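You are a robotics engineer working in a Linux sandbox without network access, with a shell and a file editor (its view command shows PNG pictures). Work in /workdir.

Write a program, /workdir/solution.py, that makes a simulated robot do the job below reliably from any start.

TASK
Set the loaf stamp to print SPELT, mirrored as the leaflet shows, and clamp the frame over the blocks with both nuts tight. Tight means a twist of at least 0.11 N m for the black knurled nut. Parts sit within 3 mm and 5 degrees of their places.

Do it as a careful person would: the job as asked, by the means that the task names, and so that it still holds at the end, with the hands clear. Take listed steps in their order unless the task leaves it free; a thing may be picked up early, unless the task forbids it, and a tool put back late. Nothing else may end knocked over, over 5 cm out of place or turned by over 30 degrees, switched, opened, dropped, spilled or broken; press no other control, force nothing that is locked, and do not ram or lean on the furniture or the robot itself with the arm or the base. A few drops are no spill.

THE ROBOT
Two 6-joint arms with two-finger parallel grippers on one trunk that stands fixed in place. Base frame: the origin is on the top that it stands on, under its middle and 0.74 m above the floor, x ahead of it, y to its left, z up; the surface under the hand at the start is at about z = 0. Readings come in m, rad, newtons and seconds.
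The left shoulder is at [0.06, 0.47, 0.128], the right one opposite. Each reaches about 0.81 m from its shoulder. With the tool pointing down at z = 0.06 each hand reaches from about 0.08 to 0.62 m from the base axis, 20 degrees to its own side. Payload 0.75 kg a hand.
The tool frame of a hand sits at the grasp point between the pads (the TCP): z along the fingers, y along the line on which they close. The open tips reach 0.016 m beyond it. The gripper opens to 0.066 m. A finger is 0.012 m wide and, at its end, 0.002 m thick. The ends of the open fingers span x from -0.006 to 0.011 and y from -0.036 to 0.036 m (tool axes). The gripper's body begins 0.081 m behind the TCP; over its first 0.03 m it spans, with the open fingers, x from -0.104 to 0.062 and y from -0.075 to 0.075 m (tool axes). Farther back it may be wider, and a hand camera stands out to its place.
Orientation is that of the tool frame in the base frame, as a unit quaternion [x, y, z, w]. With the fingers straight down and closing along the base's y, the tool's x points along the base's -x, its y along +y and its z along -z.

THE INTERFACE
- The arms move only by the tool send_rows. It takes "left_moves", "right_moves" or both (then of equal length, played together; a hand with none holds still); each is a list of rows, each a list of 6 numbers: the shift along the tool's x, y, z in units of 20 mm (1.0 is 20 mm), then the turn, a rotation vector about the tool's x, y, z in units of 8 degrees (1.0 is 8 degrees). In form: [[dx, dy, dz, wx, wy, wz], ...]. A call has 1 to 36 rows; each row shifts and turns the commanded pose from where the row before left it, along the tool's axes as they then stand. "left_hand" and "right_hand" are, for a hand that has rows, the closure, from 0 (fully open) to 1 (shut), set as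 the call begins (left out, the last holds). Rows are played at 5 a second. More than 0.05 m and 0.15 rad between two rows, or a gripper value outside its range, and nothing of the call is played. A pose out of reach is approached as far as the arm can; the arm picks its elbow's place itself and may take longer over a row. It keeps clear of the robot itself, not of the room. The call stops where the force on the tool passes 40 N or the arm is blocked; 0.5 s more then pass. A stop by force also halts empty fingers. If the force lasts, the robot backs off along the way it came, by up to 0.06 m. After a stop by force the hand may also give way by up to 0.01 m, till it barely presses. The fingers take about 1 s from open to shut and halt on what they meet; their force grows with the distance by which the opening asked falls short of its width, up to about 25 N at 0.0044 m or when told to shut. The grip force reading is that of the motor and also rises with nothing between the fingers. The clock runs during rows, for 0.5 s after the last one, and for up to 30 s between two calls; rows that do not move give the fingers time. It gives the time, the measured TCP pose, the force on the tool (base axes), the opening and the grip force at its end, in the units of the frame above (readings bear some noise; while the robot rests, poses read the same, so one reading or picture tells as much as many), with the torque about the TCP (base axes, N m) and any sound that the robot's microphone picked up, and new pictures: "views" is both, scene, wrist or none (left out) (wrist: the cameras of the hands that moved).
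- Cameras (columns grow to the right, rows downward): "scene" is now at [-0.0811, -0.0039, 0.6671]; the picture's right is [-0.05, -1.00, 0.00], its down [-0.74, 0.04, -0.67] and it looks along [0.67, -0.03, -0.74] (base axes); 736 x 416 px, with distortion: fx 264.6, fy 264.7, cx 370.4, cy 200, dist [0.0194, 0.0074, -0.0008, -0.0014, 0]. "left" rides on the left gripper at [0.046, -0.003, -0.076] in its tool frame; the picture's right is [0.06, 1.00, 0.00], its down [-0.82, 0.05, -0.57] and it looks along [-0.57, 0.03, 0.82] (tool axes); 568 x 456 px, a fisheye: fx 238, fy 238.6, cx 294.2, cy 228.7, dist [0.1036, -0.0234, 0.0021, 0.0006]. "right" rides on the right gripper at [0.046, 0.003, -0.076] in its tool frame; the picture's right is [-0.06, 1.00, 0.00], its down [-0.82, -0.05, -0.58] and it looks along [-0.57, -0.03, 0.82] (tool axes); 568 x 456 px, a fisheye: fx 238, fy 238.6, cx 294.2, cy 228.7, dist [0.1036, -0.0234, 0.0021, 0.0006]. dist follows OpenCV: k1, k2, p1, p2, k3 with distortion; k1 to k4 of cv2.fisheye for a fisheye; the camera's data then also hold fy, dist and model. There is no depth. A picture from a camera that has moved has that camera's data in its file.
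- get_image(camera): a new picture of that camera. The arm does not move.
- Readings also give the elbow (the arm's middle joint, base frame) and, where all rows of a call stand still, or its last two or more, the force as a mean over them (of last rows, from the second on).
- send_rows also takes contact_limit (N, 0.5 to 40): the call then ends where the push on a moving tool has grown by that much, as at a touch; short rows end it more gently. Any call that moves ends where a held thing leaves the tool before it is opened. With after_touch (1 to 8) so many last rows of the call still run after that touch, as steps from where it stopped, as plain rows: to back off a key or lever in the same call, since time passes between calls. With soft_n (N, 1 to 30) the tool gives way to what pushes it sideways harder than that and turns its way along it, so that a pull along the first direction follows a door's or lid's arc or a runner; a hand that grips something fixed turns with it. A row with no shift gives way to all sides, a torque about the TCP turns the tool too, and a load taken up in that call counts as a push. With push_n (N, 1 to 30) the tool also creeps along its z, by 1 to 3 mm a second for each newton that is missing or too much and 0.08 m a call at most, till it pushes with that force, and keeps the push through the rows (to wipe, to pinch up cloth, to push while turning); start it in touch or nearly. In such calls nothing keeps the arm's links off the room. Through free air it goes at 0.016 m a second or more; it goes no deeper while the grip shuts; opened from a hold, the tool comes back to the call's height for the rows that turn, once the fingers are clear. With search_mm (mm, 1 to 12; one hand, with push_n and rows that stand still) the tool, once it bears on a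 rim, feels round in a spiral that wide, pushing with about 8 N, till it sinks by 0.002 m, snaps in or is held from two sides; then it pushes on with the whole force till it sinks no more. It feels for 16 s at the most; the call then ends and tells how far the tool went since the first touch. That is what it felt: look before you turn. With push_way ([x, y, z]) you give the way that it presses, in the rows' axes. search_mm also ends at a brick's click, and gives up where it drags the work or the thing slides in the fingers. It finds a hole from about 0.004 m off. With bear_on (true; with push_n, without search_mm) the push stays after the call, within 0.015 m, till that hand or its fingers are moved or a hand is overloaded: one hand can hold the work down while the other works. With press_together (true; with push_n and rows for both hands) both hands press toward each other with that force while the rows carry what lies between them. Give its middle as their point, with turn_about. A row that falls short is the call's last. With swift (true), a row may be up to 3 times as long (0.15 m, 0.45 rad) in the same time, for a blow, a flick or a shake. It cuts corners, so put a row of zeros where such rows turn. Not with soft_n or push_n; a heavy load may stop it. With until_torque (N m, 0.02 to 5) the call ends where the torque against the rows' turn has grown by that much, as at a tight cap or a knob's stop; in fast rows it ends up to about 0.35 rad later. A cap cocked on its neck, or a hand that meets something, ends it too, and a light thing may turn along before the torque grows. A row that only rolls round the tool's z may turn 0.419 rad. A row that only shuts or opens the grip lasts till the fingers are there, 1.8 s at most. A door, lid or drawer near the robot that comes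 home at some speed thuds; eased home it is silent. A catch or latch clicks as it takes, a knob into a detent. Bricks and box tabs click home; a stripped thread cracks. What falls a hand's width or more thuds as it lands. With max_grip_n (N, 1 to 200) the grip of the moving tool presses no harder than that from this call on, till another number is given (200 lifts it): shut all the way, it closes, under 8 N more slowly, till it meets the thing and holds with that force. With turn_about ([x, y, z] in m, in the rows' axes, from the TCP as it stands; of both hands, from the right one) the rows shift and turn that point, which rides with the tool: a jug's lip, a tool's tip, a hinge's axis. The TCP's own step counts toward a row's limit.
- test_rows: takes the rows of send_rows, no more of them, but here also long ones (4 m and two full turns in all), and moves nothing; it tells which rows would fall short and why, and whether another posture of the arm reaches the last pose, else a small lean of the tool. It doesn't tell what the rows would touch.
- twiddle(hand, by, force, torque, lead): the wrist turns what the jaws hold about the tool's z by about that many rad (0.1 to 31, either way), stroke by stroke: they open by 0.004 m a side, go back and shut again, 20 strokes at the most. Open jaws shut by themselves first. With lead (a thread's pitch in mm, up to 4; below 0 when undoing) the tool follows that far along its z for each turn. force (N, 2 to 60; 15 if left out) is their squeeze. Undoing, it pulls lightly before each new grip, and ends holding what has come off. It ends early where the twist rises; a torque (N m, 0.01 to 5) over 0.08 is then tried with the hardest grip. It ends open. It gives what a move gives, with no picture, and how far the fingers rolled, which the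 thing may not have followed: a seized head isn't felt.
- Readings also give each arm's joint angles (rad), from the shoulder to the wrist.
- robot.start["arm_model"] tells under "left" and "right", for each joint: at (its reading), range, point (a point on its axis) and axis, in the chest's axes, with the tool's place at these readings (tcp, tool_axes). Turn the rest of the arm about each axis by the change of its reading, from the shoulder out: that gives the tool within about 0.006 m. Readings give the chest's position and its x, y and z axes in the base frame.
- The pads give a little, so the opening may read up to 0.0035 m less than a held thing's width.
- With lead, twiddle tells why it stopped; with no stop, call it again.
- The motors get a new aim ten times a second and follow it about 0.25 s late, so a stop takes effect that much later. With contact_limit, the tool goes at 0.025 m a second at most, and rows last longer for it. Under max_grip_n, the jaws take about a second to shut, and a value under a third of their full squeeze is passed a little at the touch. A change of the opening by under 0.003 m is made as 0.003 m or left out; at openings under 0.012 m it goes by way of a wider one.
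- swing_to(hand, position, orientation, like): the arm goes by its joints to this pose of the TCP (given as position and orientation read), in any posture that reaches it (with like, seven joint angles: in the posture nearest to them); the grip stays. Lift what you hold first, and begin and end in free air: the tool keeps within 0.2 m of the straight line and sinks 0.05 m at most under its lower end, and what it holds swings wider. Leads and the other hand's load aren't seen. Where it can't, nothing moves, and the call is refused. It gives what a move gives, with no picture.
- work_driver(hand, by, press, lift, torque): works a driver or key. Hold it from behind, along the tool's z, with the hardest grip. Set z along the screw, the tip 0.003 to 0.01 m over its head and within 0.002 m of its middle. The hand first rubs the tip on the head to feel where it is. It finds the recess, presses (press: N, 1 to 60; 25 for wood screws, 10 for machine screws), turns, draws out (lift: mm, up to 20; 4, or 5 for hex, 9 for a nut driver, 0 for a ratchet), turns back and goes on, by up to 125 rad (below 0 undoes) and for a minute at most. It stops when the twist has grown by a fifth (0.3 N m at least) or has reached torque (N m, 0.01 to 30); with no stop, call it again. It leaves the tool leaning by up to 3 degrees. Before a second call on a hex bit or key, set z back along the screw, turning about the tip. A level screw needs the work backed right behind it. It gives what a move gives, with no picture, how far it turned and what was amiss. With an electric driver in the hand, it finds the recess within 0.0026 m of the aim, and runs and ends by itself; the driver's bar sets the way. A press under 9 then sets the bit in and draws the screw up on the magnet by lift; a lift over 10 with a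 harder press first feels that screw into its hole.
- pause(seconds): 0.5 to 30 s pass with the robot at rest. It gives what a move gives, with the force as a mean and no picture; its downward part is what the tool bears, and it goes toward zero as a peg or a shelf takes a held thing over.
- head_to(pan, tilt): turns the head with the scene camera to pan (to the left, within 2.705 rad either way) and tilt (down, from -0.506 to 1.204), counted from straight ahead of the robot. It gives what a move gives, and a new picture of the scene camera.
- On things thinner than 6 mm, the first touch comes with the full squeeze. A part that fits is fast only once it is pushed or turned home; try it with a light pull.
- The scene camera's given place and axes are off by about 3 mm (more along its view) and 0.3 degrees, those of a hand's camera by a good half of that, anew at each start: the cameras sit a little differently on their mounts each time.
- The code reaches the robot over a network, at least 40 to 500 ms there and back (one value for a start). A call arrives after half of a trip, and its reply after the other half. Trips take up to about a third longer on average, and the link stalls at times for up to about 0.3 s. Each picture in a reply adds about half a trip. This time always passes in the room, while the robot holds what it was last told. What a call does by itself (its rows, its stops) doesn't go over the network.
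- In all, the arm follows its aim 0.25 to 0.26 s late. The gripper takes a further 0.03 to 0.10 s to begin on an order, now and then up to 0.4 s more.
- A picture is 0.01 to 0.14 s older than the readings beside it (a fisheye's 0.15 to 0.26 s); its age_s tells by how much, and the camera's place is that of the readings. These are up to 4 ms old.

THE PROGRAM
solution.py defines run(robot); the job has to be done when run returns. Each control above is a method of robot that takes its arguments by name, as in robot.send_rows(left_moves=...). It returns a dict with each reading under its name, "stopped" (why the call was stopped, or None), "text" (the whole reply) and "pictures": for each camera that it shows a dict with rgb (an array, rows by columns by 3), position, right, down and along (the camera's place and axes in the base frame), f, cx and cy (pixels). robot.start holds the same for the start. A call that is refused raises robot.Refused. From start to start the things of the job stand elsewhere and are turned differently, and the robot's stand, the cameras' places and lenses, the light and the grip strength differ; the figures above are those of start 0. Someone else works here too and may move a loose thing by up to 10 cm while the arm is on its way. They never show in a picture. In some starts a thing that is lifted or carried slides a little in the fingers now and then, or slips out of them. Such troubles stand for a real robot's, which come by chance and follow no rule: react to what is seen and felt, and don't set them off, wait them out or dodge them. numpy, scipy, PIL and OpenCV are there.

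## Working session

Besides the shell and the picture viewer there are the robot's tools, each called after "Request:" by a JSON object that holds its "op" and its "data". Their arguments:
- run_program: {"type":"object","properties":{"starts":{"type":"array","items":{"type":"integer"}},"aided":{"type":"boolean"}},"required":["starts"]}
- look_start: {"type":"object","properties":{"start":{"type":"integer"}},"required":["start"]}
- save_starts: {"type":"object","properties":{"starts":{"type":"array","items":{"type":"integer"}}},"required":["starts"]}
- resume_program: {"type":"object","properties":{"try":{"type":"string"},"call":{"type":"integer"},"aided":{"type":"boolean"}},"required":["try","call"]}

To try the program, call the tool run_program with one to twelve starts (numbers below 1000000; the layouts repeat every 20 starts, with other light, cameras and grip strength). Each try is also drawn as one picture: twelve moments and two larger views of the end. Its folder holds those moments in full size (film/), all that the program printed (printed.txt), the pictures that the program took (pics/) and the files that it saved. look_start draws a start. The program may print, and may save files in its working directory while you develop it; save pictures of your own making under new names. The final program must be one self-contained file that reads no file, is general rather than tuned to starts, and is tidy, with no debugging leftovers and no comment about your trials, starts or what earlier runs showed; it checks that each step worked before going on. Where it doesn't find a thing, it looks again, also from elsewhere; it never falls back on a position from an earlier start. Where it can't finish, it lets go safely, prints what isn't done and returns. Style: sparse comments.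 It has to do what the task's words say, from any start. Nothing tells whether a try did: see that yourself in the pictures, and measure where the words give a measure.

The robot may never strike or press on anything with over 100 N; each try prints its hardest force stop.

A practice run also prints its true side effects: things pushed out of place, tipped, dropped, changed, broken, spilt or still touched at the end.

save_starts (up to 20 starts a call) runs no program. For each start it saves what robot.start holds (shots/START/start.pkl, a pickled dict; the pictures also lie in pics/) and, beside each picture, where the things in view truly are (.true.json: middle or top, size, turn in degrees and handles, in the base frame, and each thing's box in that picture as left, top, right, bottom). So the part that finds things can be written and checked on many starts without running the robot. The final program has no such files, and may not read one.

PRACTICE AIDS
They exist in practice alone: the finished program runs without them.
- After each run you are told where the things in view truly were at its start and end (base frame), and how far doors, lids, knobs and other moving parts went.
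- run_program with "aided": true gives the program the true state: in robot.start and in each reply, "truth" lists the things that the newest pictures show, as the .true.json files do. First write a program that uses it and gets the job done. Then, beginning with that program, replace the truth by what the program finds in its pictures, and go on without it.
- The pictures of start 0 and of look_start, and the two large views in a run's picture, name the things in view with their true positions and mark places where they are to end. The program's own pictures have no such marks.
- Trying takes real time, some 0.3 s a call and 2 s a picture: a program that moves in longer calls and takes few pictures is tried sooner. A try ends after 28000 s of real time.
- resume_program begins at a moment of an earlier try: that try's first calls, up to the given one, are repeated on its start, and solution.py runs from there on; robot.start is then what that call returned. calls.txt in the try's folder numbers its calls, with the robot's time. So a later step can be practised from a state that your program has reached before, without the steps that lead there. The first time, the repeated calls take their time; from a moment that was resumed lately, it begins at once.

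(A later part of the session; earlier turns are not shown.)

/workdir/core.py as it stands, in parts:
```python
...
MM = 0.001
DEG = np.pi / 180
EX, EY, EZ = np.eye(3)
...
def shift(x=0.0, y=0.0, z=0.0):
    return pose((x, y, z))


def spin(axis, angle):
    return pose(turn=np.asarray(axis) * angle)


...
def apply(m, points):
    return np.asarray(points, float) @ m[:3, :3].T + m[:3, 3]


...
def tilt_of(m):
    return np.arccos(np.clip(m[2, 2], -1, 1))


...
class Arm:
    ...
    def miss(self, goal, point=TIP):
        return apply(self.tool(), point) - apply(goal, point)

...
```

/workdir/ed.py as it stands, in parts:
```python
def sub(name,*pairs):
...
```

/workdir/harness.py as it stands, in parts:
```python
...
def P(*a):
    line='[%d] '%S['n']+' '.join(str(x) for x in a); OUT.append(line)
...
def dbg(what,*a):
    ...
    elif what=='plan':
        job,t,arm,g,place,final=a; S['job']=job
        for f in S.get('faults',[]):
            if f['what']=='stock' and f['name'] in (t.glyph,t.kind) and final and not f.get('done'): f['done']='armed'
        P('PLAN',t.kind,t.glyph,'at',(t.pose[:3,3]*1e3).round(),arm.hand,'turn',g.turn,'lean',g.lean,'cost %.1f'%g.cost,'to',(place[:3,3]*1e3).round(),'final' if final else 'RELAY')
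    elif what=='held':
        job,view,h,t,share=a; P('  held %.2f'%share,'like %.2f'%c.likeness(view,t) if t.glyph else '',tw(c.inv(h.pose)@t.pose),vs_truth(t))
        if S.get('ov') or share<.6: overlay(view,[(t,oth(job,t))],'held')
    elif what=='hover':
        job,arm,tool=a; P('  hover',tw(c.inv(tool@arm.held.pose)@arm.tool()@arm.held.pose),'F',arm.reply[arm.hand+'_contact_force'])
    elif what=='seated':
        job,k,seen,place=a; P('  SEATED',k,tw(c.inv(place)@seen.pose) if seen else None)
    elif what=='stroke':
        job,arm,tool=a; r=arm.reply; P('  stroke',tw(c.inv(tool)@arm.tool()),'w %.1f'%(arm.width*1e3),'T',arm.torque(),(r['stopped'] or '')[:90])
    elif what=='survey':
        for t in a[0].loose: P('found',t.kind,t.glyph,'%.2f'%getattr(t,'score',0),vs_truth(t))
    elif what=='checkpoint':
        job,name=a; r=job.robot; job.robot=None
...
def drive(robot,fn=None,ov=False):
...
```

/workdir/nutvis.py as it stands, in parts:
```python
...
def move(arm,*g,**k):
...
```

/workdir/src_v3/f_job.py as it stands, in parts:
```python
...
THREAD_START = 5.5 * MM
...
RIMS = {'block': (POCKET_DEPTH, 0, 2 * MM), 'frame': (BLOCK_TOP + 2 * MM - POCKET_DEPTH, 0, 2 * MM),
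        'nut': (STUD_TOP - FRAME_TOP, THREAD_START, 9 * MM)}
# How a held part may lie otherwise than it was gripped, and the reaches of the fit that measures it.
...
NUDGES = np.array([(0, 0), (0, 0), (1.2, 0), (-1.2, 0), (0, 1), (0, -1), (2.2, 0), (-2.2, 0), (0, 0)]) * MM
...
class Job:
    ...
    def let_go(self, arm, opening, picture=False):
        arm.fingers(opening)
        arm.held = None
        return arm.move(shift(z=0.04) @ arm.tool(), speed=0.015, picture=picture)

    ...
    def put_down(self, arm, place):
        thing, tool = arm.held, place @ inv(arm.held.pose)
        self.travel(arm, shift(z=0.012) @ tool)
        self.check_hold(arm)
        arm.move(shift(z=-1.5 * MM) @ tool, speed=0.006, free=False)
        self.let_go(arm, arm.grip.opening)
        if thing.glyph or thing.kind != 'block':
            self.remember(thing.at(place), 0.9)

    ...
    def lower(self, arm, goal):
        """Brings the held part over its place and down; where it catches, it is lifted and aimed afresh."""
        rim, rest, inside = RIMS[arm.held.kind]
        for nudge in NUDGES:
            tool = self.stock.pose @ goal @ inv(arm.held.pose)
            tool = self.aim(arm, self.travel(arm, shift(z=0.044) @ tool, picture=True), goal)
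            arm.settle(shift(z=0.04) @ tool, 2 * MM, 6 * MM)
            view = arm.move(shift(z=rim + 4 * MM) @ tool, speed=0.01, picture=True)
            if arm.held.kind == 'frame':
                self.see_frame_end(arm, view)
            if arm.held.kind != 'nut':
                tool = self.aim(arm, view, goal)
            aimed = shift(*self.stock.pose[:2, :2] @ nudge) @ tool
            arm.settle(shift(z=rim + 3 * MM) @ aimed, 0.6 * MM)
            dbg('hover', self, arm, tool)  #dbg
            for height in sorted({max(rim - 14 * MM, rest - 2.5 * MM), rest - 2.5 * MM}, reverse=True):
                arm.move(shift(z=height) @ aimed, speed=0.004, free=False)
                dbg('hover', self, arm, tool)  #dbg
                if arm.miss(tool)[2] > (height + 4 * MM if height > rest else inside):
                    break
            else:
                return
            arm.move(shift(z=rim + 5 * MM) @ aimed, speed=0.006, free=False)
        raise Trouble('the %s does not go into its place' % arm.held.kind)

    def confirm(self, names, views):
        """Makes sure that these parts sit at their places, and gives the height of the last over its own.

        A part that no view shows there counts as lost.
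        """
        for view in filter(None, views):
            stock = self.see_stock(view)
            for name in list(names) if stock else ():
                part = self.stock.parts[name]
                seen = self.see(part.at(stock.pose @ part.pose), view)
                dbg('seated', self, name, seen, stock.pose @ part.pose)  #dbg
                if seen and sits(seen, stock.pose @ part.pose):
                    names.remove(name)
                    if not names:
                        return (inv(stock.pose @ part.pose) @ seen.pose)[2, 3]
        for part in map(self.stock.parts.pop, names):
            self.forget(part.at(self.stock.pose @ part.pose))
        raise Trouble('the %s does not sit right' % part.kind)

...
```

```bash
cd /workdir && cat ed.py && PYTHONPATH=. python3 - <<'E'
from ed import sub
sub('src/f_job.py',"""                arm.move(shift(z=height) @ aimed, speed=0.004, free=False)
                dbg('hover', self, arm, tool)  #dbg
""","""                arm.move(shift(z=height) @ aimed, speed=0.004, free=False)
                dbg('hover', self, arm, tool)  #dbg
                if arm.held.kind == 'nut':
                    self.feel_for_stud(arm, aimed, height)
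""")
sub('src/f_job.py',"""    def confirm(self, names, views):
""","""    def feel_for_stud(self, arm, tool, height):
        \"\"\"Dabs a nut that bears on the stud's top round in a spiral till it sinks.\"\"\"
        for k, radius in enumerate(np.linspace(1, 2.6, 12) * MM):
            if arm.miss(tool)[2] < THREAD_START + 1.5 * MM:
                return
            arm.move(shift(*apply(spin(EZ, 2.4 * k), [radius, 0, height])) @ tool, speed=0.004, free=False)
            dbg('dab', self, arm, tool)  #dbg

    def confirm(self, names, views):
""")
sub('src/f_job.py',"THREAD_START, 9 * MM)}","THREAD_START, 8 * MM)}")
sub('src/f_job.py',"""        self.let_go(arm, arm.grip.opening)
        if thing.glyph or thing.kind != 'block':
""","""        may_roll = thing.kind == 'nut' and tilt_of(place) > 45 * DEG
        self.let_go(arm, arm.grip.opening + 16 * MM * may_roll)
        if thing.glyph or thing.kind != 'block':
""")
sub('harness.py',"    elif what=='hover':\n        job,arm,tool=a; P('  hover',","    elif what in('hover','dab'):\n        job,arm,tool=a; P('  '+what,")
E
grep -n "RIMS" src/*.py
```

```text
def sub(name,*pairs):
    p='/workdir/src/'+name if not name.startswith('/') else name; s=open(p).read()
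    for a,b in zip(pairs[::2],pairs[1::2]):
        if isinstance(a,tuple):
            i=s.index(a[0]); j=s.index(a[1],i) if a[1] else len(s); s=s[:i]+b+s[j:]
        else:
            assert s.count(a)==1,(s.count(a),a); s=s.replace(a,b)
    open(p,'w').write(s)
src/f_job.py:15:RIMS = {'block': (POCKET_DEPTH, 0, 2 * MM), 'frame': (BLOCK_TOP + 2 * MM - POCKET_DEPTH, 0, 2 * MM),
src/f_job.py:62:    if not -3 * MM < d[2, 3] < RIMS[thing.kind][2] + MM:
src/f_job.py:503:        rim, rest, inside = RIMS[arm.held.kind]Traceback (most recent call last):
  File "<stdin>", line 2, in <module>
  File "/workdir/ed.py", line 2, in sub
    p='/workdir/src/'+name if not name.startswith('/') else name; s=open(p).read()
                                                                    ~~~~^^^
FileNotFoundError: [Errno 2] No such file or directory: '/workdir/src/src/f_job.py'
```

```bash
cd /workdir && PYTHONPATH=. python3 - <<'E'
from ed import sub
sub('f_job.py',"""                arm.move(shift(z=height) @ aimed, speed=0.004, free=False)
                dbg('hover', self, arm, tool)  #dbg
""","""                arm.move(shift(z=height) @ aimed, speed=0.004, free=False)
                dbg('hover', self, arm, tool)  #dbg
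                if arm.held.kind == 'nut':
                    self.feel_for_stud(arm, aimed, height)
""","""    def confirm(self, names, views):
""","""    def feel_for_stud(self, arm, tool, height):
        \"\"\"Dabs a nut that bears on the stud's top round in a spiral till it sinks.\"\"\"
        for k, radius in enumerate(np.linspace(1, 2.6, 12) * MM):
            if arm.miss(tool)[2] < THREAD_START + 1.5 * MM:
                return
            arm.move(shift(*apply(spin(EZ, 2.4 * k), [radius, 0, height])) @ tool, speed=0.004, free=False)
            dbg('dab', self, arm, tool)  #dbg

    def confirm(self, names, views):
""","THREAD_START, 9 * MM)}","THREAD_START, 8 * MM)}","""        self.let_go(arm, arm.grip.opening)
        if thing.glyph or thing.kind != 'block':
""","""        may_roll = thing.kind == 'nut' and tilt_of(place) > 45 * DEG
        self.let_go(arm, arm.grip.opening + 16 * MM * may_roll)
        if thing.glyph or thing.kind != 'block':
""")
sub('/workdir/harness.py',"    elif what=='hover':\n        job,arm,tool=a; P('  hover',","    elif what in('hover','dab'):\n        job,arm,tool=a; P('  '+what,")
E
./build.sh
cat > nuttest.py <<'E'
import sys
sys.path.insert(0,'/workdir')
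import numpy as np, harness, core as c
def run(robot):
    rng=np.random.default_rng(int(abs(robot.start['left_position'][0]*1e4+robot.start['right_position'][1]*1e6)))
    base=c.NUDGES.copy(); old=c.Job.lower
    def lower(job,arm,goal):
        c.NUDGES=base
        if arm.held.kind=='nut':
            a=rng.uniform(0,6.3); b=rng.uniform(1.2,2.2)*np.array([np.cos(a),np.sin(a)]); harness.P('BIAS',b)
            c.NUDGES=base.copy(); c.NUDGES[0]=b*1e-3
        return old(job,arm,goal)
    c.Job.lower=lower
    harness.drive(robot)
E
cp nuttest.py solution.py
```

```text
(no output)
```

Request:
{"op": "run_program", "data": {"starts": [139,144,145,146,147,148,149,152], "aided": true}}

```text
start 139: the program ran to its end; ended at 1189 s after 390 calls; force stops 0; side effects: none; picture: runs/052_start139/film.png
truly, at the start (base frame, m): walnut stamp stock middle [0.365, 0.07, 0.038], turned -90.0 degrees; letter-p block middle [0.326, 0.257, 0.031], turned -163.0 degrees; wheat-ear block middle [0.475, 0.372, 0.031], turned 166.0 degrees; letter-t block middle [0.397, 0.278, 0.03], turned -113.0 degrees; letter-l block middle [0.317, -0.108, 0.03], turned 65.0 degrees; wheat-ear block middle [0.321, -0.198, 0.031], turned 104.0 degrees; letter-s block middle [0.503, -0.151, 0.031], turned -94.0 degrees; letter-e block middle [0.38, 0.365, 0.03], turned -4.0 degrees; keeper frame middle [0.485, 0.04, 0.016], turned -90.0 degrees; black knurled nut middle [0.475, -0.207, 0.019], turned 166.0 degrees; black knurled nut middle [0.401, -0.299, 0.019], turned -66.0 degrees; loaf stamp board middle [0.37, 0.07, 0.006], turned -90.0 degrees; letter-y block middle [0.39, -0.13, 0.031], turned -94.0 degrees; letter-o block middle [0.31, 0.335,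 0.031], turned -93.0 degrees; loaf stamp leaflet middle [0.645, -0.17, 0.133], turned -90.0 degrees
truly, at the end (base frame, m): walnut stamp stock middle [0.366, 0.07, 0.038], turned -90.0 degrees; letter-p block middle [0.366, 0.042, 0.053], turned -90.0 degrees; wheat-ear block middle [0.366, 0.154, 0.053], turned -90.0 degrees; letter-t block middle [0.366, 0.125, 0.052], turned -90.0 degrees; letter-l block middle [0.366, 0.097, 0.052], turned -90.0 degrees; wheat-ear block middle [0.365, -0.014, 0.053], turned -90.0 degrees; letter-s block middle [0.365, 0.014, 0.053], turned -90.0 degrees; letter-e block middle [0.366, 0.069, 0.052], turned -90.0 degrees; keeper frame middle [0.366, 0.07, 0.048], turned -90.0 degrees; black knurled nut middle [0.365, -0.046, 0.058], turned 148.0 degrees; black knurled nut middle [0.366, 0.186, 0.058], turned -153.0 degrees; letter-o block middle [0.31, 0.335, 0.031], turned -93.0 degrees; letter-y block middle [0.39, -0.13, 0.031], turned -94.0 degrees; loaf stamp board middle [0.37, 0.07, 0.006], turned -90.0 degrees; napkin middle [0.548, -0.566, 0.026], its own corners [[0.475, -0.494, 0.001], [0.531, -0.617, 0.001], [0.5, -0.658, 0.01], [0.69, -0.5, 0.003]], 23% lying open; dark trug handle middle [0.425, 0.69, 0.008], turned -90.0 degrees
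the nut does not sit right
The stamp is set and clamped.
calls 390 t 1189.0 cpu 62 10:30 9:44 8:57 7:68 6:80 5:92 4:117 3:130 2:148 1:250 0:389

start 144: the program ran to its end; ended at 1135 s after 383 calls; force stops 0; side effects: none; picture: runs/052_start144/film.png
truly, at the start (base frame, m): walnut stamp stock middle [0.365, 0.07, 0.038], turned -90.0 degrees; letter-p block middle [0.31, 0.27, 0.031], turned -90.0 degrees; wheat-ear block middle [0.493, 0.353, 0.031], turned -4.0 degrees; letter-t block middle [0.377, 0.369, 0.03], turned -97.0 degrees; letter-l block middle [0.326, -0.201, 0.03], turned 178.0 degrees; wheat-ear block middle [0.308, -0.258, 0.031], turned 105.0 degrees; letter-s block middle [0.418, -0.177, 0.031], turned -67.0 degrees; letter-e block middle [0.381, 0.249, 0.03], turned -78.0 degrees; keeper frame middle [0.485, 0.04, 0.016], turned -90.0 degrees; black knurled nut middle [0.395, -0.288, 0.019], turned -7.0 degrees; black knurled nut middle [0.454, -0.227, 0.019], turned 169.0 degrees; letter-y block middle [0.39, -0.13, 0.031], turned -94.0 degrees; loaf stamp board middle [0.37, 0.07, 0.006], turned -90.0 degrees; letter-o block middle [0.31, 0.335, 0.031], turned -93.0 degrees; loaf stamp leaflet middle [0.647, -0.153, 0.133], turned -90.0 degrees
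truly, at the end (base frame, m): walnut stamp stock middle [0.366, 0.07, 0.038], turned -90.0 degrees; letter-p block middle [0.366, 0.042, 0.053], turned -90.0 degrees; wheat-ear block middle [0.366, 0.153, 0.053], turned -90.0 degrees; letter-t block middle [0.366, 0.126, 0.052], turned -90.0 degrees; letter-l block middle [0.366, 0.098, 0.052], turned -90.0 degrees; wheat-ear block middle [0.366, -0.014, 0.053], turned -90.0 degrees; letter-s block middle [0.366, 0.014, 0.053], turned -90.0 degrees; letter-e block middle [0.366, 0.069, 0.052], turned -90.0 degrees; keeper frame middle [0.366, 0.07, 0.048], turned -90.0 degrees; black knurled nut middle [0.366, 0.186, 0.058], turned -92.0 degrees; black knurled nut middle [0.365, -0.046, 0.058], turned 152.0 degrees; letter-o block middle [0.31, 0.335, 0.031], turned -93.0 degrees; letter-y block middle [0.39, -0.13, 0.031], turned -94.0 degrees; loaf stamp board middle [0.37, 0.07, 0.006], turned -90.0 degrees; napkin middle [0.548, -0.566, 0.026], its own corners [[0.475, -0.494, 0.001], [0.531, -0.618, 0.001], [0.5, -0.659, 0.01], [0.69, -0.5, 0.003]], 23% lying open; dark trug handle middle [0.425, 0.69, 0.008], turned -90.0 degrees
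The stamp is set and clamped.
calls 383 t 1135.2 cpu 60 10:30 9:43 8:56 7:70 6:84 5:96 4:119 3:129 2:154 1:269 0:382

start 145: the program ran to its end; ended at 1232 s after 418 calls; force stops 0; side effects: none; picture: runs/052_start145/film.png
truly, at the start (base frame, m): walnut stamp stock middle [0.365, 0.17, 0.038], turned -90.0 degrees; letter-p block middle [0.31, 0.37, 0.031], turned -90.0 degrees; wheat-ear block middle [0.528, 0.308, 0.031], turned -90.0 degrees; letter-t block middle [0.429, 0.442, 0.03], turned 162.0 degrees; letter-l block middle [0.31, -0.03, 0.03], turned -88.0 degrees; wheat-ear block middle [0.324, -0.084, 0.031], turned -8.0 degrees; letter-s block middle [0.354, -0.186, 0.031], turned -105.0 degrees; letter-e block middle [0.431, 0.382, 0.03], turned -146.0 degrees; keeper frame middle [0.485, 0.14, 0.016], turned -90.0 degrees; black knurled nut middle [0.469, -0.202, 0.019], turned -16.0 degrees; black knurled nut middle [0.5, -0.108, 0.019], turned -90.0 degrees; loaf stamp board middle [0.37, 0.17, 0.006], turned -90.0 degrees; letter-y block middle [0.39, -0.03, 0.031], turned -94.0 degrees; letter-o block middle [0.31, 0.435, 0.031], turned -93.0 degrees; loaf stamp leaflet middle [0.649, -0.045, 0.133], turned -90.0 degrees
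truly, at the end (base frame, m): walnut stamp stock middle [0.366, 0.17, 0.038], turned -91.0 degrees; letter-p block middle [0.365, 0.142, 0.053], turned -91.0 degrees; wheat-ear block middle [0.367, 0.254, 0.053], turned -91.0 degrees; letter-t block middle [0.367, 0.226, 0.052], turned -91.0 degrees; letter-l block middle [0.366, 0.198, 0.052], turned -91.0 degrees; wheat-ear block middle [0.364, 0.086, 0.053], turned -91.0 degrees; letter-s block middle [0.365, 0.114, 0.053], turned -91.0 degrees; letter-e block middle [0.366, 0.17, 0.052], turned -91.0 degrees; keeper frame middle [0.366, 0.17, 0.048], turned -91.0 degrees; black knurled nut middle [0.368, 0.286, 0.058], turned -37.0 degrees; black knurled nut middle [0.364, 0.054, 0.058], turned -110.0 degrees; letter-o block middle [0.31, 0.435, 0.031], turned -93.0 degrees; loaf stamp board middle [0.37, 0.17, 0.006], turned -90.0 degrees; napkin middle [0.548, -0.466, 0.026], its own corners [[0.475, -0.394, 0.001], [0.531, -0.517, 0.001], [0.5, -0.558, 0.01], [0.69, -0.4, 0.003]], 23% lying open; letter-y block middle [0.39, -0.03, 0.031], turned -94.0 degrees
The stamp is set and clamped.
calls 418 t 1232.2 cpu 70 10:29 9:45 8:73 7:97 6:112 5:125 4:141 3:153 2:171 1:284 0:417

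start 146: the program ran to its end; ended at 1068 s after 368 calls; force stops 0; side effects: none; picture: runs/052_start146/film.png
truly, at the start (base frame, m): walnut stamp stock middle [0.365, 0.07, 0.038], turned -90.0 degrees; letter-p block middle [0.31, 0.27, 0.031], turned -90.0 degrees; wheat-ear block middle [0.474, 0.215, 0.031], turned 45.0 degrees; letter-t block middle [0.523, 0.341, 0.03], turned -166.0 degrees; letter-l block middle [0.31, -0.13, 0.03], turned -88.0 degrees; wheat-ear block middle [0.323, -0.261, 0.031], turned -143.0 degrees; letter-s block middle [0.368, -0.204, 0.031], turned -132.0 degrees; letter-e block middle [0.527, 0.219, 0.03], turned 177.0 degrees; keeper frame middle [0.485, 0.04, 0.016], turned -90.0 degrees; black knurled nut middle [0.411, -0.299, 0.019], turned -116.0 degrees; black knurled nut middle [0.508, -0.173, 0.019], turned 171.0 degrees; letter-y block middle [0.39, -0.13, 0.031], turned -94.0 degrees; loaf stamp board middle [0.37, 0.07, 0.006], turned -90.0 degrees; letter-o block middle [0.31, 0.335, 0.031], turned -93.0 degrees; loaf stamp leaflet middle [0.645, -0.17, 0.133], turned -90.0 degrees
truly, at the end (base frame, m): walnut stamp stock middle [0.366, 0.071, 0.038], turned -90.0 degrees; letter-p block middle [0.367, 0.044, 0.053], turned -90.0 degrees; wheat-ear block middle [0.366, 0.155, 0.053], turned -90.0 degrees; letter-t block middle [0.366, 0.127, 0.052], turned -90.0 degrees; letter-l block middle [0.366, 0.099, 0.052], turned -90.0 degrees; wheat-ear block middle [0.367, -0.012, 0.053], turned -90.0 degrees; letter-s block middle [0.367, 0.016, 0.053], turned -90.0 degrees; letter-e block middle [0.366, 0.071, 0.052], turned -90.0 degrees; keeper frame middle [0.366,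 0.071, 0.048], turned -90.0 degrees; black knurled nut middle [0.365, 0.187, 0.058], turned -174.0 degrees; black knurled nut middle [0.367, -0.045, 0.058], turned 157.0 degrees; letter-o block middle [0.31, 0.335, 0.031], turned -93.0 degrees; letter-y block middle [0.39, -0.13, 0.031], turned -94.0 degrees; loaf stamp board middle [0.37, 0.07, 0.006], turned -90.0 degrees; napkin middle [0.548, -0.566, 0.026], its own corners [[0.475, -0.494, 0.001], [0.531, -0.618, 0.001], [0.5, -0.659, 0.01], [0.69, -0.5, 0.003]], 23% lying open; dark trug handle middle [0.425, 0.69, 0.008], turned -90.0 degrees
The stamp is set and clamped.
calls 368 t 1068.3 cpu 60 10:30 9:44 8:57 7:71 6:83 5:95 4:121 3:136 2:153 1:252 0:367

start 147: the program ran to its end; ended at 1174 s after 378 calls; force stops 0; side effects: none; picture: runs/052_start147/film.png
truly, at the start (base frame, m): walnut stamp stock middle [0.365, 0.07, 0.038], turned -90.0 degrees; letter-p block middle [0.31, 0.27, 0.031], turned -90.0 degrees; wheat-ear block middle [0.435, 0.246, 0.031], turned -168.0 degrees; letter-t block middle [0.509, 0.287, 0.03], turned 122.0 degrees; letter-l block middle [0.31, -0.13, 0.03], turned -88.0 degrees; wheat-ear block middle [0.329, -0.198, 0.031], turned -169.0 degrees; letter-s block middle [0.443, -0.189, 0.031], turned -27.0 degrees; letter-e block middle [0.483, 0.381, 0.03], turned -140.0 degrees; keeper frame middle [0.485, 0.04, 0.016], turned -90.0 degrees; black knurled nut middle [0.385, -0.277, 0.019], turned 148.0 degrees; black knurled nut middle [0.44, -0.292, 0.019], turned 97.0 degrees; letter-y block middle [0.39, -0.13, 0.031], turned -94.0 degrees; loaf stamp board middle [0.37, 0.07, 0.006], turned -90.0 degrees; letter-o block middle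 [0.31, 0.335, 0.031], turned -93.0 degrees; loaf stamp leaflet middle [0.648, -0.171, 0.133], turned -90.0 degrees
truly, at the end (base frame, m): walnut stamp stock middle [0.366, 0.07, 0.038], turned -91.0 degrees; letter-p block middle [0.365, 0.042, 0.053], turned -91.0 degrees; wheat-ear block middle [0.367, 0.154, 0.053], turned -91.0 degrees; letter-t block middle [0.367, 0.126, 0.052], turned -91.0 degrees; letter-l block middle [0.366, 0.098, 0.052], turned -91.0 degrees; wheat-ear block middle [0.365, -0.014, 0.053], turned -91.0 degrees; letter-s block middle [0.365, 0.014, 0.053], turned -91.0 degrees; letter-e block middle [0.366, 0.07, 0.052], turned -91.0 degrees; keeper frame middle [0.366, 0.071, 0.048], turned -91.0 degrees; black knurled nut middle [0.364, -0.046, 0.058], turned 131.0 degrees; black knurled nut middle [0.367, 0.186, 0.058], turned 80.0 degrees; letter-o block middle [0.31, 0.335, 0.031], turned -93.0 degrees; letter-y block middle [0.39, -0.13, 0.031], turned -94.0 degrees; loaf stamp board middle [0.37, 0.07, 0.006], turned -90.0 degrees; napkin middle [0.548, -0.566, 0.026], its own corners [[0.475, -0.494, 0.001], [0.531, -0.617, 0.001], [0.5, -0.658, 0.01], [0.69, -0.5, 0.003]], 23% lying open; dark trug handle middle [0.425, 0.69, 0.008], turned -90.0 degrees
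The stamp is set and clamped.
calls 378 t 1174.0 cpu 59 10:30 9:44 8:62 7:75 6:89 5:105 4:125 3:140 2:160 1:272 0:377

start 148: the program ran to its end; ended at 1208 s after 384 calls; force stops 0; side effects: none; picture: runs/052_start148/film.png
truly, at the start (base frame, m): walnut stamp stock middle [0.365, 0.12, 0.038], turned -90.0 degrees; letter-p block middle [0.322, 0.296, 0.031], turned 78.0 degrees; wheat-ear block middle [0.511, 0.344, 0.031], turned -21.0 degrees; letter-t block middle [0.448, 0.303, 0.03], turned 118.0 degrees; letter-l block middle [0.31, -0.08, 0.03], turned -88.0 degrees; wheat-ear block middle [0.322, -0.234, 0.031], turned 132.0 degrees; letter-s block middle [0.492, -0.194, 0.031], turned 44.0 degrees; letter-e block middle [0.382, 0.442, 0.03], turned -114.0 degrees; keeper frame middle [0.478, 0.129, 0.016], turned 84.0 degrees; black knurled nut middle [0.497, -0.089, 0.019], turned -176.0 degrees; black knurled nut middle [0.402, -0.226, 0.019], turned 73.0 degrees; loaf stamp board middle [0.37, 0.12, 0.006], turned -90.0 degrees; letter-y block middle [0.39, -0.08, 0.031], turned -94.0 degrees; letter-o block middle [0.31, 0.385, 0.031], turned -93.0 degrees; loaf stamp leaflet middle [0.646, -0.108, 0.133], turned -90.0 degrees
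truly, at the end (base frame, m): walnut stamp stock middle [0.364, 0.123, 0.038], turned -91.0 degrees; letter-p block middle [0.363, 0.095, 0.053], turned -91.0 degrees; wheat-ear block middle [0.366, 0.206, 0.053], turned -91.0 degrees; letter-t block middle [0.365, 0.178, 0.052], turned -91.0 degrees; letter-l block middle [0.364, 0.15, 0.052], turned -91.0 degrees; wheat-ear block middle [0.362, 0.039, 0.053], turned -91.0 degrees; letter-s block middle [0.363, 0.067, 0.053], turned 89.0 degrees; letter-e block middle [0.364, 0.123, 0.052], turned -91.0 degrees; keeper frame middle [0.364, 0.123, 0.048], turned 88.0 degrees; black knurled nut middle [0.361, 0.007, 0.058], turned 173.0 degrees; black knurled nut middle [0.366, 0.239, 0.058], turned 58.0 degrees; letter-o block middle [0.31, 0.385, 0.031], turned -93.0 degrees; loaf stamp board middle [0.37, 0.12, 0.006], turned -90.0 degrees; letter-y block middle [0.39, -0.08, 0.031], turned -94.0 degrees; napkin middle [0.548, -0.516, 0.026], its own corners [[0.475, -0.444, 0.001], [0.531, -0.568, 0.001], [0.5, -0.609, 0.01], [0.69, -0.45, 0.003]], 23% lying open; dark trug handle middle [0.425, 0.74, 0.008], turned -90.0 degrees
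the block is not where it was
the left arm stopped: stopped in row 6 (left hand): the held thing left the tool; the commanded pose is now the measured one
the frame slipped from the fingers
The stamp is set and clamped.
calls 384 t 1207.5 cpu 78 10:29 9:40 8:53 7:74 6:87 5:99 4:113 3:132 2:162 1:283 0:383

start 149: the program ran to its end; ended at 1090 s after 367 calls; force stops 0; side effects: none; picture: runs/052_start149/film.png
truly, at the start (base frame, m): walnut stamp stock middle [0.365, 0.07, 0.038], turned -90.0 degrees; letter-p block middle [0.31, 0.27, 0.031], turned -90.0 degrees; wheat-ear block middle [0.434, 0.254, 0.031], turned 155.0 degrees; letter-t block middle [0.524, 0.261, 0.03], turned 21.0 degrees; letter-l block middle [0.31, -0.13, 0.03], turned -88.0 degrees; wheat-ear block middle [0.313, -0.286, 0.031], turned -164.0 degrees; letter-s block middle [0.359, -0.262, 0.031], turned -168.0 degrees; letter-e block middle [0.38, 0.393, 0.03], turned -17.0 degrees; keeper frame middle [0.485, 0.04, 0.016], turned -90.0 degrees; black knurled nut middle [0.403, -0.184, 0.019], turned -56.0 degrees; black knurled nut middle [0.514, -0.229, 0.019], turned 148.0 degrees; letter-y block middle [0.39, -0.13, 0.031], turned -94.0 degrees; loaf stamp board middle [0.37, 0.07, 0.006], turned -90.0 degrees; loaf stamp leaflet middle [0.645, -0.17, 0.133], turned -90.0 degrees; letter-o block middle [0.31, 0.335, 0.031], turned -93.0 degrees; napkin middle [0.548, -0.566, 0.026], its own corners [[0.475, -0.494, 0.001], [0.531, -0.618, 0.001], [0.5, -0.659, 0.01], [0.69, -0.5, 0.003]], 23% lying open
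truly, at the end (base frame, m): walnut stamp stock middle [0.367, 0.069, 0.038], turned -90.0 degrees; letter-p block middle [0.367, 0.041, 0.053], turned -90.0 degrees; wheat-ear block middle [0.367, 0.153, 0.053], turned -90.0 degrees; letter-t block middle [0.367, 0.125, 0.052], turned -90.0 degrees; letter-l block middle [0.367, 0.097, 0.052], turned -90.0 degrees; wheat-ear block middle [0.367, -0.014, 0.053], turned -90.0 degrees; letter-s block middle [0.367, 0.014, 0.053], turned -90.0 degrees; letter-e block middle [0.367, 0.069, 0.052], turned -91.0 degrees; keeper frame middle [0.367, 0.069, 0.048], turned -90.0 degrees; black knurled nut middle [0.366, -0.047, 0.058], turned -165.0 degrees; black knurled nut middle [0.368, 0.185, 0.058], turned 26.0 degrees; letter-o block middle [0.31, 0.335, 0.031], turned -93.0 degrees; letter-y block middle [0.39, -0.13, 0.031], turned -94.0 degrees; loaf stamp board middle [0.37, 0.07, 0.006], turned -90.0 degrees; napkin middle [0.548, -0.566, 0.026], its own corners [[0.475, -0.494, 0.001], [0.531, -0.618, 0.001], [0.5, -0.659, 0.01], [0.69, -0.5, 0.003]], 23% lying open; dark trug handle middle [0.425, 0.69, 0.008], turned -90.0 degrees
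The stamp is set and clamped.
calls 367 t 1090.2 cpu 58 10:30 9:44 8:56 7:72 6:84 5:96 4:127 3:138 2:153 1:254 0:366

start 152: the program ran to its end; ended at 1323 s after 423 calls; force stops 0; side effects: none; picture: runs/052_start152/film.png
truly, at the start (base frame, m): walnut stamp stock middle [0.379, 0.1, 0.038], turned 92.0 degrees; letter-p block middle [0.31, 0.27, 0.031], turned -90.0 degrees; wheat-ear block middle [0.464, 0.389, 0.031], turned 38.0 degrees; letter-t block middle [0.511, 0.22, 0.03], turned -1.0 degrees; letter-l block middle [0.306, -0.094, 0.03], turned 0.0 degrees; wheat-ear block middle [0.329, -0.274, 0.031], turned -127.0 degrees; letter-s block middle [0.5, -0.139, 0.031], turned 114.0 degrees; letter-e block middle [0.347, 0.419, 0.03], turned -157.0 degrees; keeper frame middle [0.485, 0.04, 0.016], turned -90.0 degrees; black knurled nut middle [0.436, -0.28, 0.019], turned -91.0 degrees; black knurled nut middle [0.496, -0.263, 0.019], turned -72.0 degrees; loaf stamp board middle [0.37, 0.07, 0.006], turned -90.0 degrees; letter-y block middle [0.39, -0.13, 0.031], turned -94.0 degrees; letter-o block middle [0.31, 0.335, 0.031], turned -93.0 degrees; loaf stamp leaflet middle [0.645, -0.17, 0.133], turned -90.0 degrees
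truly, at the end (base frame, m): walnut stamp stock middle [0.381, 0.098, 0.038], turned 92.0 degrees; letter-p block middle [0.381, 0.126, 0.053], turned 91.0 degrees; wheat-ear block middle [0.379, 0.182, 0.053], turned 92.0 degrees; letter-t block middle [0.383, 0.042, 0.052], turned 92.0 degrees; letter-l block middle [0.382, 0.07, 0.052], turned 91.0 degrees; wheat-ear block middle [0.384, 0.015, 0.053], turned 92.0 degrees; letter-s block middle [0.38, 0.154, 0.053], turned 92.0 degrees; letter-e block middle [0.381, 0.098, 0.052], turned 91.0 degrees; keeper frame middle [0.381, 0.098, 0.048], turned -88.0 degrees; black knurled nut middle [0.384, -0.018, 0.058], turned -121.0 degrees; black knurled nut middle [0.378, 0.214, 0.058], turned 169.0 degrees; letter-o block middle [0.31, 0.335, 0.031], turned -93.0 degrees; letter-y block middle [0.39, -0.13, 0.031], turned -94.0 degrees; loaf stamp board middle [0.37, 0.07, 0.006], turned -90.0 degrees; dark trug handle middle [0.425, 0.69, 0.008], turned -90.0 degrees; napkin middle [0.548, -0.566, 0.026], its own corners [[0.475, -0.494, 0.001], [0.531, -0.618, 0.001], [0.5, -0.659, 0.01], [0.69, -0.5, 0.003]], 23% lying open
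The stamp is set and clamped.
calls 423 t 1323.0 cpu 60 10:30 9:46 8:72 7:97 6:111 5:126 4:151 3:162 2:179 1:309 0:422
```

```bash
cd /workdir && for r in runs/052_*; do echo == $r; awk '/BIAS/{f=1} f' $r/log.txt | grep "BIAS\|dab\|hover\|PRINT\|held\|SEATED" | sed 's/\]\[[^]]*\]/]/; s/  */ /g' | cut -c1-95 | awk '/SEATED/{if(s++>1)next} /BIAS/{s=0} 1' | grep -v "hover \[[^]]* 1[3-9]\.[0-9 ]*\]"; done
```

```text
== runs/052_start139
[154] BIAS [-1.3 0.3]
[155] held 0.75 [-0.7 0.5 -1.4] black knur d[-0.3 3.8 -1.8] yaw 14.4 tilt 0.4/0
[158] hover [0.8 0.2 9.6] F [-4.4, -6.8, 1.9]
[159] dab [ 0.8 -1.2 9.7] F [-9.7, -14.1, -1.8]
[160] dab [ 0.8 -1.1 9.5] F [-6.6, -11.7, -0.8]
[161] dab [ 0.3 -1.5 5.1] F [-3.6, -5.7, -4.3]
[164] SEATED ('nut', 1) None
[165] SEATED ('nut', 1) [ 0.3 -0. 5.6]
[264] BIAS [ 1.7 -0.5]
[265] held 0.68 [-0.1 -0.1 0. ] black knur d[-0.5 5.7 -0.8] yaw 66.7 tilt 0.2/0
[270] hover [ 1. -4.9 9.8] F [1.5, -3.7, 9.7]
[271] dab [ 1.7 -3.5 9.9] F [-1.6, -0.7, 5.9]
[272] dab [ 1.5 -3.7 9.4] F [2.1, -3.7, 6.1]
[273] dab [ 1.2 -3.2 9.4] F [1.8, -3.4, 7.9]
[274] dab [ 1.2 -3.4 8.7] F [-0.3, -1.6, 5.4]
[275] dab [ 0.5 -3.2 8.6] F [0.7, -1.2, 6.9]
[276] dab [ 0.7 -3. 8.5] F [-1.9, 0.9, 6.5]
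[277] dab [ 1. -3.5 8.1] F [2.9, -3.0, 6.6]
[278] dab [ 0.8 -3.2 8.1] F [-3.3, 3.8, 3.9]
[279] dab [ 0.7 -3.1 8.2] F [-5.4, 2.4, 3.1]
[280] dab [ 0.7 -3. 8. ] F [6.8, -4.9, 9.5]
[281] dab [ 1.4 -3.8 8.5] F [-1.7, 0.8, 3.5]
[282] dab [ 2.1 -4.5 8.4] F [2.1, -5.5, 7.0]
[284] held 0.69 [-0.1 -0.2 0.3] black knur d[-0.6 5.3 -1.9] yaw 70.3 tilt 0.6/17
[289] hover [ 0.1 -1.4 6.4] F [3.9, -4.2, 6.7]
[292] SEATED ('nut', -1) None
[293] SEATED ('nut', -1) None
[294] PRINT the nut does not sit right
[299] BIAS [ 1.3 -0.6]
[300] held 0.63 [-0. 0. -0.6] black knur d[-1.4 4.8 -0.6] yaw -81.0 tilt 0.5/0
[306] hover [ 0.5 -2.2 9.7] F [-0.9, -0.7, 10.7]
[307] dab [ 1. -0.7 9.3] F [-4.5, 2.6, 4.1]
[308] dab [0.1 0.6 5.7] F [1.5, -2.5, 0.6]
[311] SEATED ('nut', -1) None
[312] SEATED ('nut', -1) [ 0.2 -0. 5.5]
[390] PRINT The stamp is set and clamped.
== runs/052_start144
[161] BIAS [-1.2 -0.3]
[162] held 0.79 [-0.3 0.8 -2.2] black knur d[ 9.5 4. -0.4] yaw 10.4 tilt 0.1/0
[169] hover [-0.7 0.5 4.3] F [2.2, 5.1, 1.1]
[172] SEATED ('nut', 1) [-0.4 0. 5.8]
[269] SEATED ('nut', 1) [-0.1 -0.1 -0.5]
[283] BIAS [-1.7 -0.3]
[284] held 0.67 [-0.1 -0.2 -0.7] black knur d[ 7.8 4.9 -2.5] yaw 7.5 tilt 0.4/0
[289] hover [0.6 1. 8.4] F [-0.2, 0.5, 1.6]
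[290] dab [-0.1 -0.9 7.6] F [-7.1, 3.7, -1.6]
[291] dab [-0.3 -1.9 7.1] F [2.0, -2.8, 1.7]
[292] dab [-0.7 -2.1 5.3] F [-0.9, 0.4, 0.9]
[295] SEATED ('nut', -1) None
[296] SEATED ('nut', -1) [0.2 0. 5.4]
[383] PRINT The stamp is set and clamped.
== runs/052_start145
[188] BIAS [ 0.9 -1.3]
[189] held 0.74 [ 0.1 -0.4 -0.6] black knur d[ 5. -7.9 -0.5] yaw -89.8 tilt 0.3/0
[196] hover [-0. 0.3 5.3] F [0.9, -0.1, -0.4]
[199] SEATED ('nut', 1) [-0.3 0.1 6. ]
[284] SEATED ('nut', 1) [-0. -0. -0.2]
[305] BIAS [1.4 1.6]
[306] held 0.58 [-0.1 0.7 -1.7] black knur d[ 3.5 -7.8 -1.8] yaw 15.2 tilt 0.1/0
[312] hover [ 4.2 -2.2 9.9] F [0.2, 1.0, 13.1]
[313] dab [ 3. -1.1 10. ] F [1.1, -1.2, 13.1]
[314] dab [ 3.3 -1.5 10.1] F [2.5, -0.1, 8.1]
[315] dab [ 3.4 -1.6 10. ] F [-2.2, 1.5, 9.1]
[316] dab [ 3.7 -1.6 10. ] F [-3.2, -0.1, 8.3]
[317] dab [ 3.8 -1.8 10.2] F [4.4, -2.6, 9.7]
[318] dab [ 3.7 -1.9 10. ] F [0.6, 0.0, 7.7]
[319] dab [ 4.1 -2. 10.2] F [4.3, -2.2, 10.1]
[320] dab [ 4.1 -2.2 10.2] F [3.0, -1.3, 11.4]
[321] dab [ 4.2 -2.2 10.3] F [-2.4, -0.8, 7.7]
[322] dab [ 4.2 -2.3 10.2] F [5.7, -3.7, 10.6]
[323] dab [ 3.8 -2.2 10.3] F [-4.4, 2.9, 1.7]
[324] dab [ 4. -2.1 10.2] F [3.3, -5.2, 12.6]
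[326] held 0.62 [0. 0.3 0.5] black knur d[ 2.9 -7.6 -1.6] yaw 14.7 tilt 0.2/2
[331] hover [-0. -0.6 4.9] F [2.7, -0.9, 2.7]
[334] SEATED ('nut', -1) None
[335] SEATED ('nut', -1) [0.3 0. 5.3]
[418] PRINT The stamp is set and clamped.
== runs/052_start146
[158] BIAS [1.6 1.1]
[159] held 0.85 [-0.1 0.5 -0.4] black knur d[ 5.9 -3.2 -0.8] yaw 9.2 tilt 0.3/0
[164] hover [ 0.3 -0.1 6.1] F [-1.3, -1.6, 0.9]
[167] SEATED ('nut', 1) None
[168] SEATED ('nut', 1) [ 0.3 -0.1 5.2]
[267] BIAS [1.7 0.8]
[268] held 0.54 [-0.3 0.3 0.1] black knur d[ 4.6 -2.6 -1.3] yaw -63.9 tilt 0.1/0
[276] hover [ 2.2 -4.6 9.3] F [4.9, -4.1, 9.9]
[277] dab [ 1.4 -2.9 9.1] F [-1.6, -0.3, 6.5]
[278] dab [ 1.3 -2.6 8.8] F [3.9, -4.2, 9.0]
[279] dab [ 1. -3. 9.] F [-0.3, -0.1, 4.0]
[280] dab [ 0.6 -1.9 8.1] F [-2.4, 1.4, -0.2]
[281] dab [-1. 0. 4.8] F [2.3, 0.2, 2.2]
[284] SEATED ('nut', -1) None
[285] SEATED ('nut', -1) [0.2 0. 5.4]
[368] PRINT The stamp is set and clamped.
== runs/052_start147
[167] BIAS [-1. -1.2]
[168] held 0.84 [-0.7 1. -1.3] black knur d[-0.4 5.5 -1.1] yaw 31.9 tilt 0.3/0
[173] hover [-0.7 0.5 5.4] F [1.8, -0.2, 0.6]
[176] SEATED ('nut', 1) [-0.2 -0.1 6. ]
[272] SEATED ('nut', 1) [-0. 0. -0.4]
[289] BIAS [ 1.3 -1.4]
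[290] held 0.62 [-0. 0.2 -0.7] black knur d[ 0.1 7. -0.8] yaw 82.0 tilt 0.2/0
[296] hover [-1.1 -0.6 5.2] F [1.3, -1.3, 5.2]
[299] SEATED ('nut', -1) None
[300] SEATED ('nut', -1) [ 0.2 -0. 5.3]
[378] PRINT The stamp is set and clamped.
== runs/052_start148
[182] BIAS [-0.8 -1.7]
[183] held 0.68 [ 0.1 -0.4 -1.8] black knur d[ 0.1 -3.1 -1.9] yaw -24.9 tilt 0.4/0
[186] hover [-1.2 -0.5 3.9] F [1.0, -1.8, -2.4]
[189] SEATED ('nut', 1) None
[190] SEATED ('nut', 1) [ 0.3 -0.1 5.1]
[299] BIAS [ 1.4 -0.5]
[300] held 0.57 [-0.2 0.2 -1. ] black knur d[-2.4 -2.2 -0.9] yaw -74.3 tilt 0.3/0
[305] hover [-0.9 -0.2 5.2] F [-1.9, 0.4, 3.5]
[308] SEATED ('nut', -1) None
[309] SEATED ('nut', -1) [0.2 0. 5.2]
[384] PRINT The stamp is set and clamped.
== runs/052_start149
[158] BIAS [0.2 1.6]
[159] held 0.83 [-0.4 0.3 -1.3] black knur d[-7.5 -1.1 -0.8] yaw 54.9 tilt 0.4/0
[165] hover [ 0.7 0.6 10.2] F [-5.7, -4.8, 1.5]
[166] dab [-0.8 1.1 10.2] F [-3.3, -3.2, 4.9]
[167] dab [-1. 1.3 9.8] F [-6.2, -8.6, 1.7]
[168] dab [-1.1 0.4 5.7] F [-7.3, -9.2, -7.7]
[171] SEATED ('nut', 1) [-0.2 -0.2 5.9]
[254] SEATED ('nut', 1) [-0.1 -0. -0.5]
[272] BIAS [1.2 0.3]
[273] held 0.63 [-0.3 -0. -0.6] black knur d[-6.9 -0.3 -0.4] yaw 32.5 tilt 0.0/0
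[278] hover [ 1.3 1.3 10.2] F [1.2, 0.0, 12.5]
[279] dab [-0.1 0.7 9.8] F [-2.3, 2.3, 11.0]
[280] dab [-0.1 0.5 9.3] F [1.4, -1.4, 12.1]
[281] dab [-0.8 0.7 4.9] F [-5.4, 6.0, -4.1]
[284] SEATED ('nut', -1) None
[285] SEATED ('nut', -1) [0. 0.2 5.3]
[367] PRINT The stamp is set and clamped.
== runs/052_start152
[199] BIAS [-1.8 -0.2]
[200] held 0.68 [ 0.7 0. -2.2] black knur d[-1.6 -6.9 -0.9] yaw 75.0 tilt 0.4/0
[204] hover [ 4.1 -0.9 10.8] F [-3.6, 2.5, 7.8]
[205] dab [ 2.9 0.3 10.8] F [-4.8, 3.1, 3.5]
[206] dab [ 3. 0.2 10.8] F [5.0, -3.8, 7.8]
[207] dab [ 2.9 0.2 10.7] F [0.6, -0.9, 8.0]
[208] dab [ 3. 0.4 10.6] F [0.8, -2.9, 7.9]
[209] dab [ 3.1 0.4 10.7] F [4.3, -2.3, 9.9]
[210] dab [ 3.2 0.3 10.8] F [0.0, -0.2, 5.9]
[211] dab [ 3.1 0.4 10.8] F [0.7, -2.9, 8.1]
[212] dab [ 3. 0.2 10.7] F [-1.7, 2.4, 7.2]
[213] dab [ 3. 0.3 10.8] F [-1.9, -1.4, 6.5]
[214] dab [ 3. 0.4 10.7] F [3.7, -4.4, 9.9]
[215] dab [ 3.6 0.6 10.7] F [1.3, -1.7, 8.7]
[216] dab [ 3.6 0.9 11. ] F [3.7, -5.4, 9.9]
[218] held 0.69 [ 0.5 -0.2 -0.7] black knur d[-2.2 -7.7 -1. ] yaw 75.0 tilt 0.5/0
[224] hover [ 0.7 -0.3 5.7] F [3.9, -3.4, 1.2]
[227] SEATED ('nut', 1) None
[228] SEATED ('nut', 1) [0.1 0.3 5.3]
[316] BIAS [-0.7 -2. ]
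[317] held 0.87 [-0.1 0.9 -1.6] black knur d[ 0.4 -6.3 -0.3] yaw -88.3 tilt 0.1/0
[321] hover [ 3. -0.1 8.9] F [0.5, 0.7, 4.6]
[322] dab [1.4 0.9 8.8] F [-2.0, 0.4, 4.0]
[323] dab [0.3 0.9 8.9] F [-6.4, -10.6, -2.2]
[324] dab [-2.4 0.9 2.9] F [-7.4, -6.1, -7.3]
[327] SEATED ('nut', -1) None
[328] SEATED ('nut', -1) [ 0.2 -0. 5.6]
[423] PRINT The stamp is set and clamped.
```

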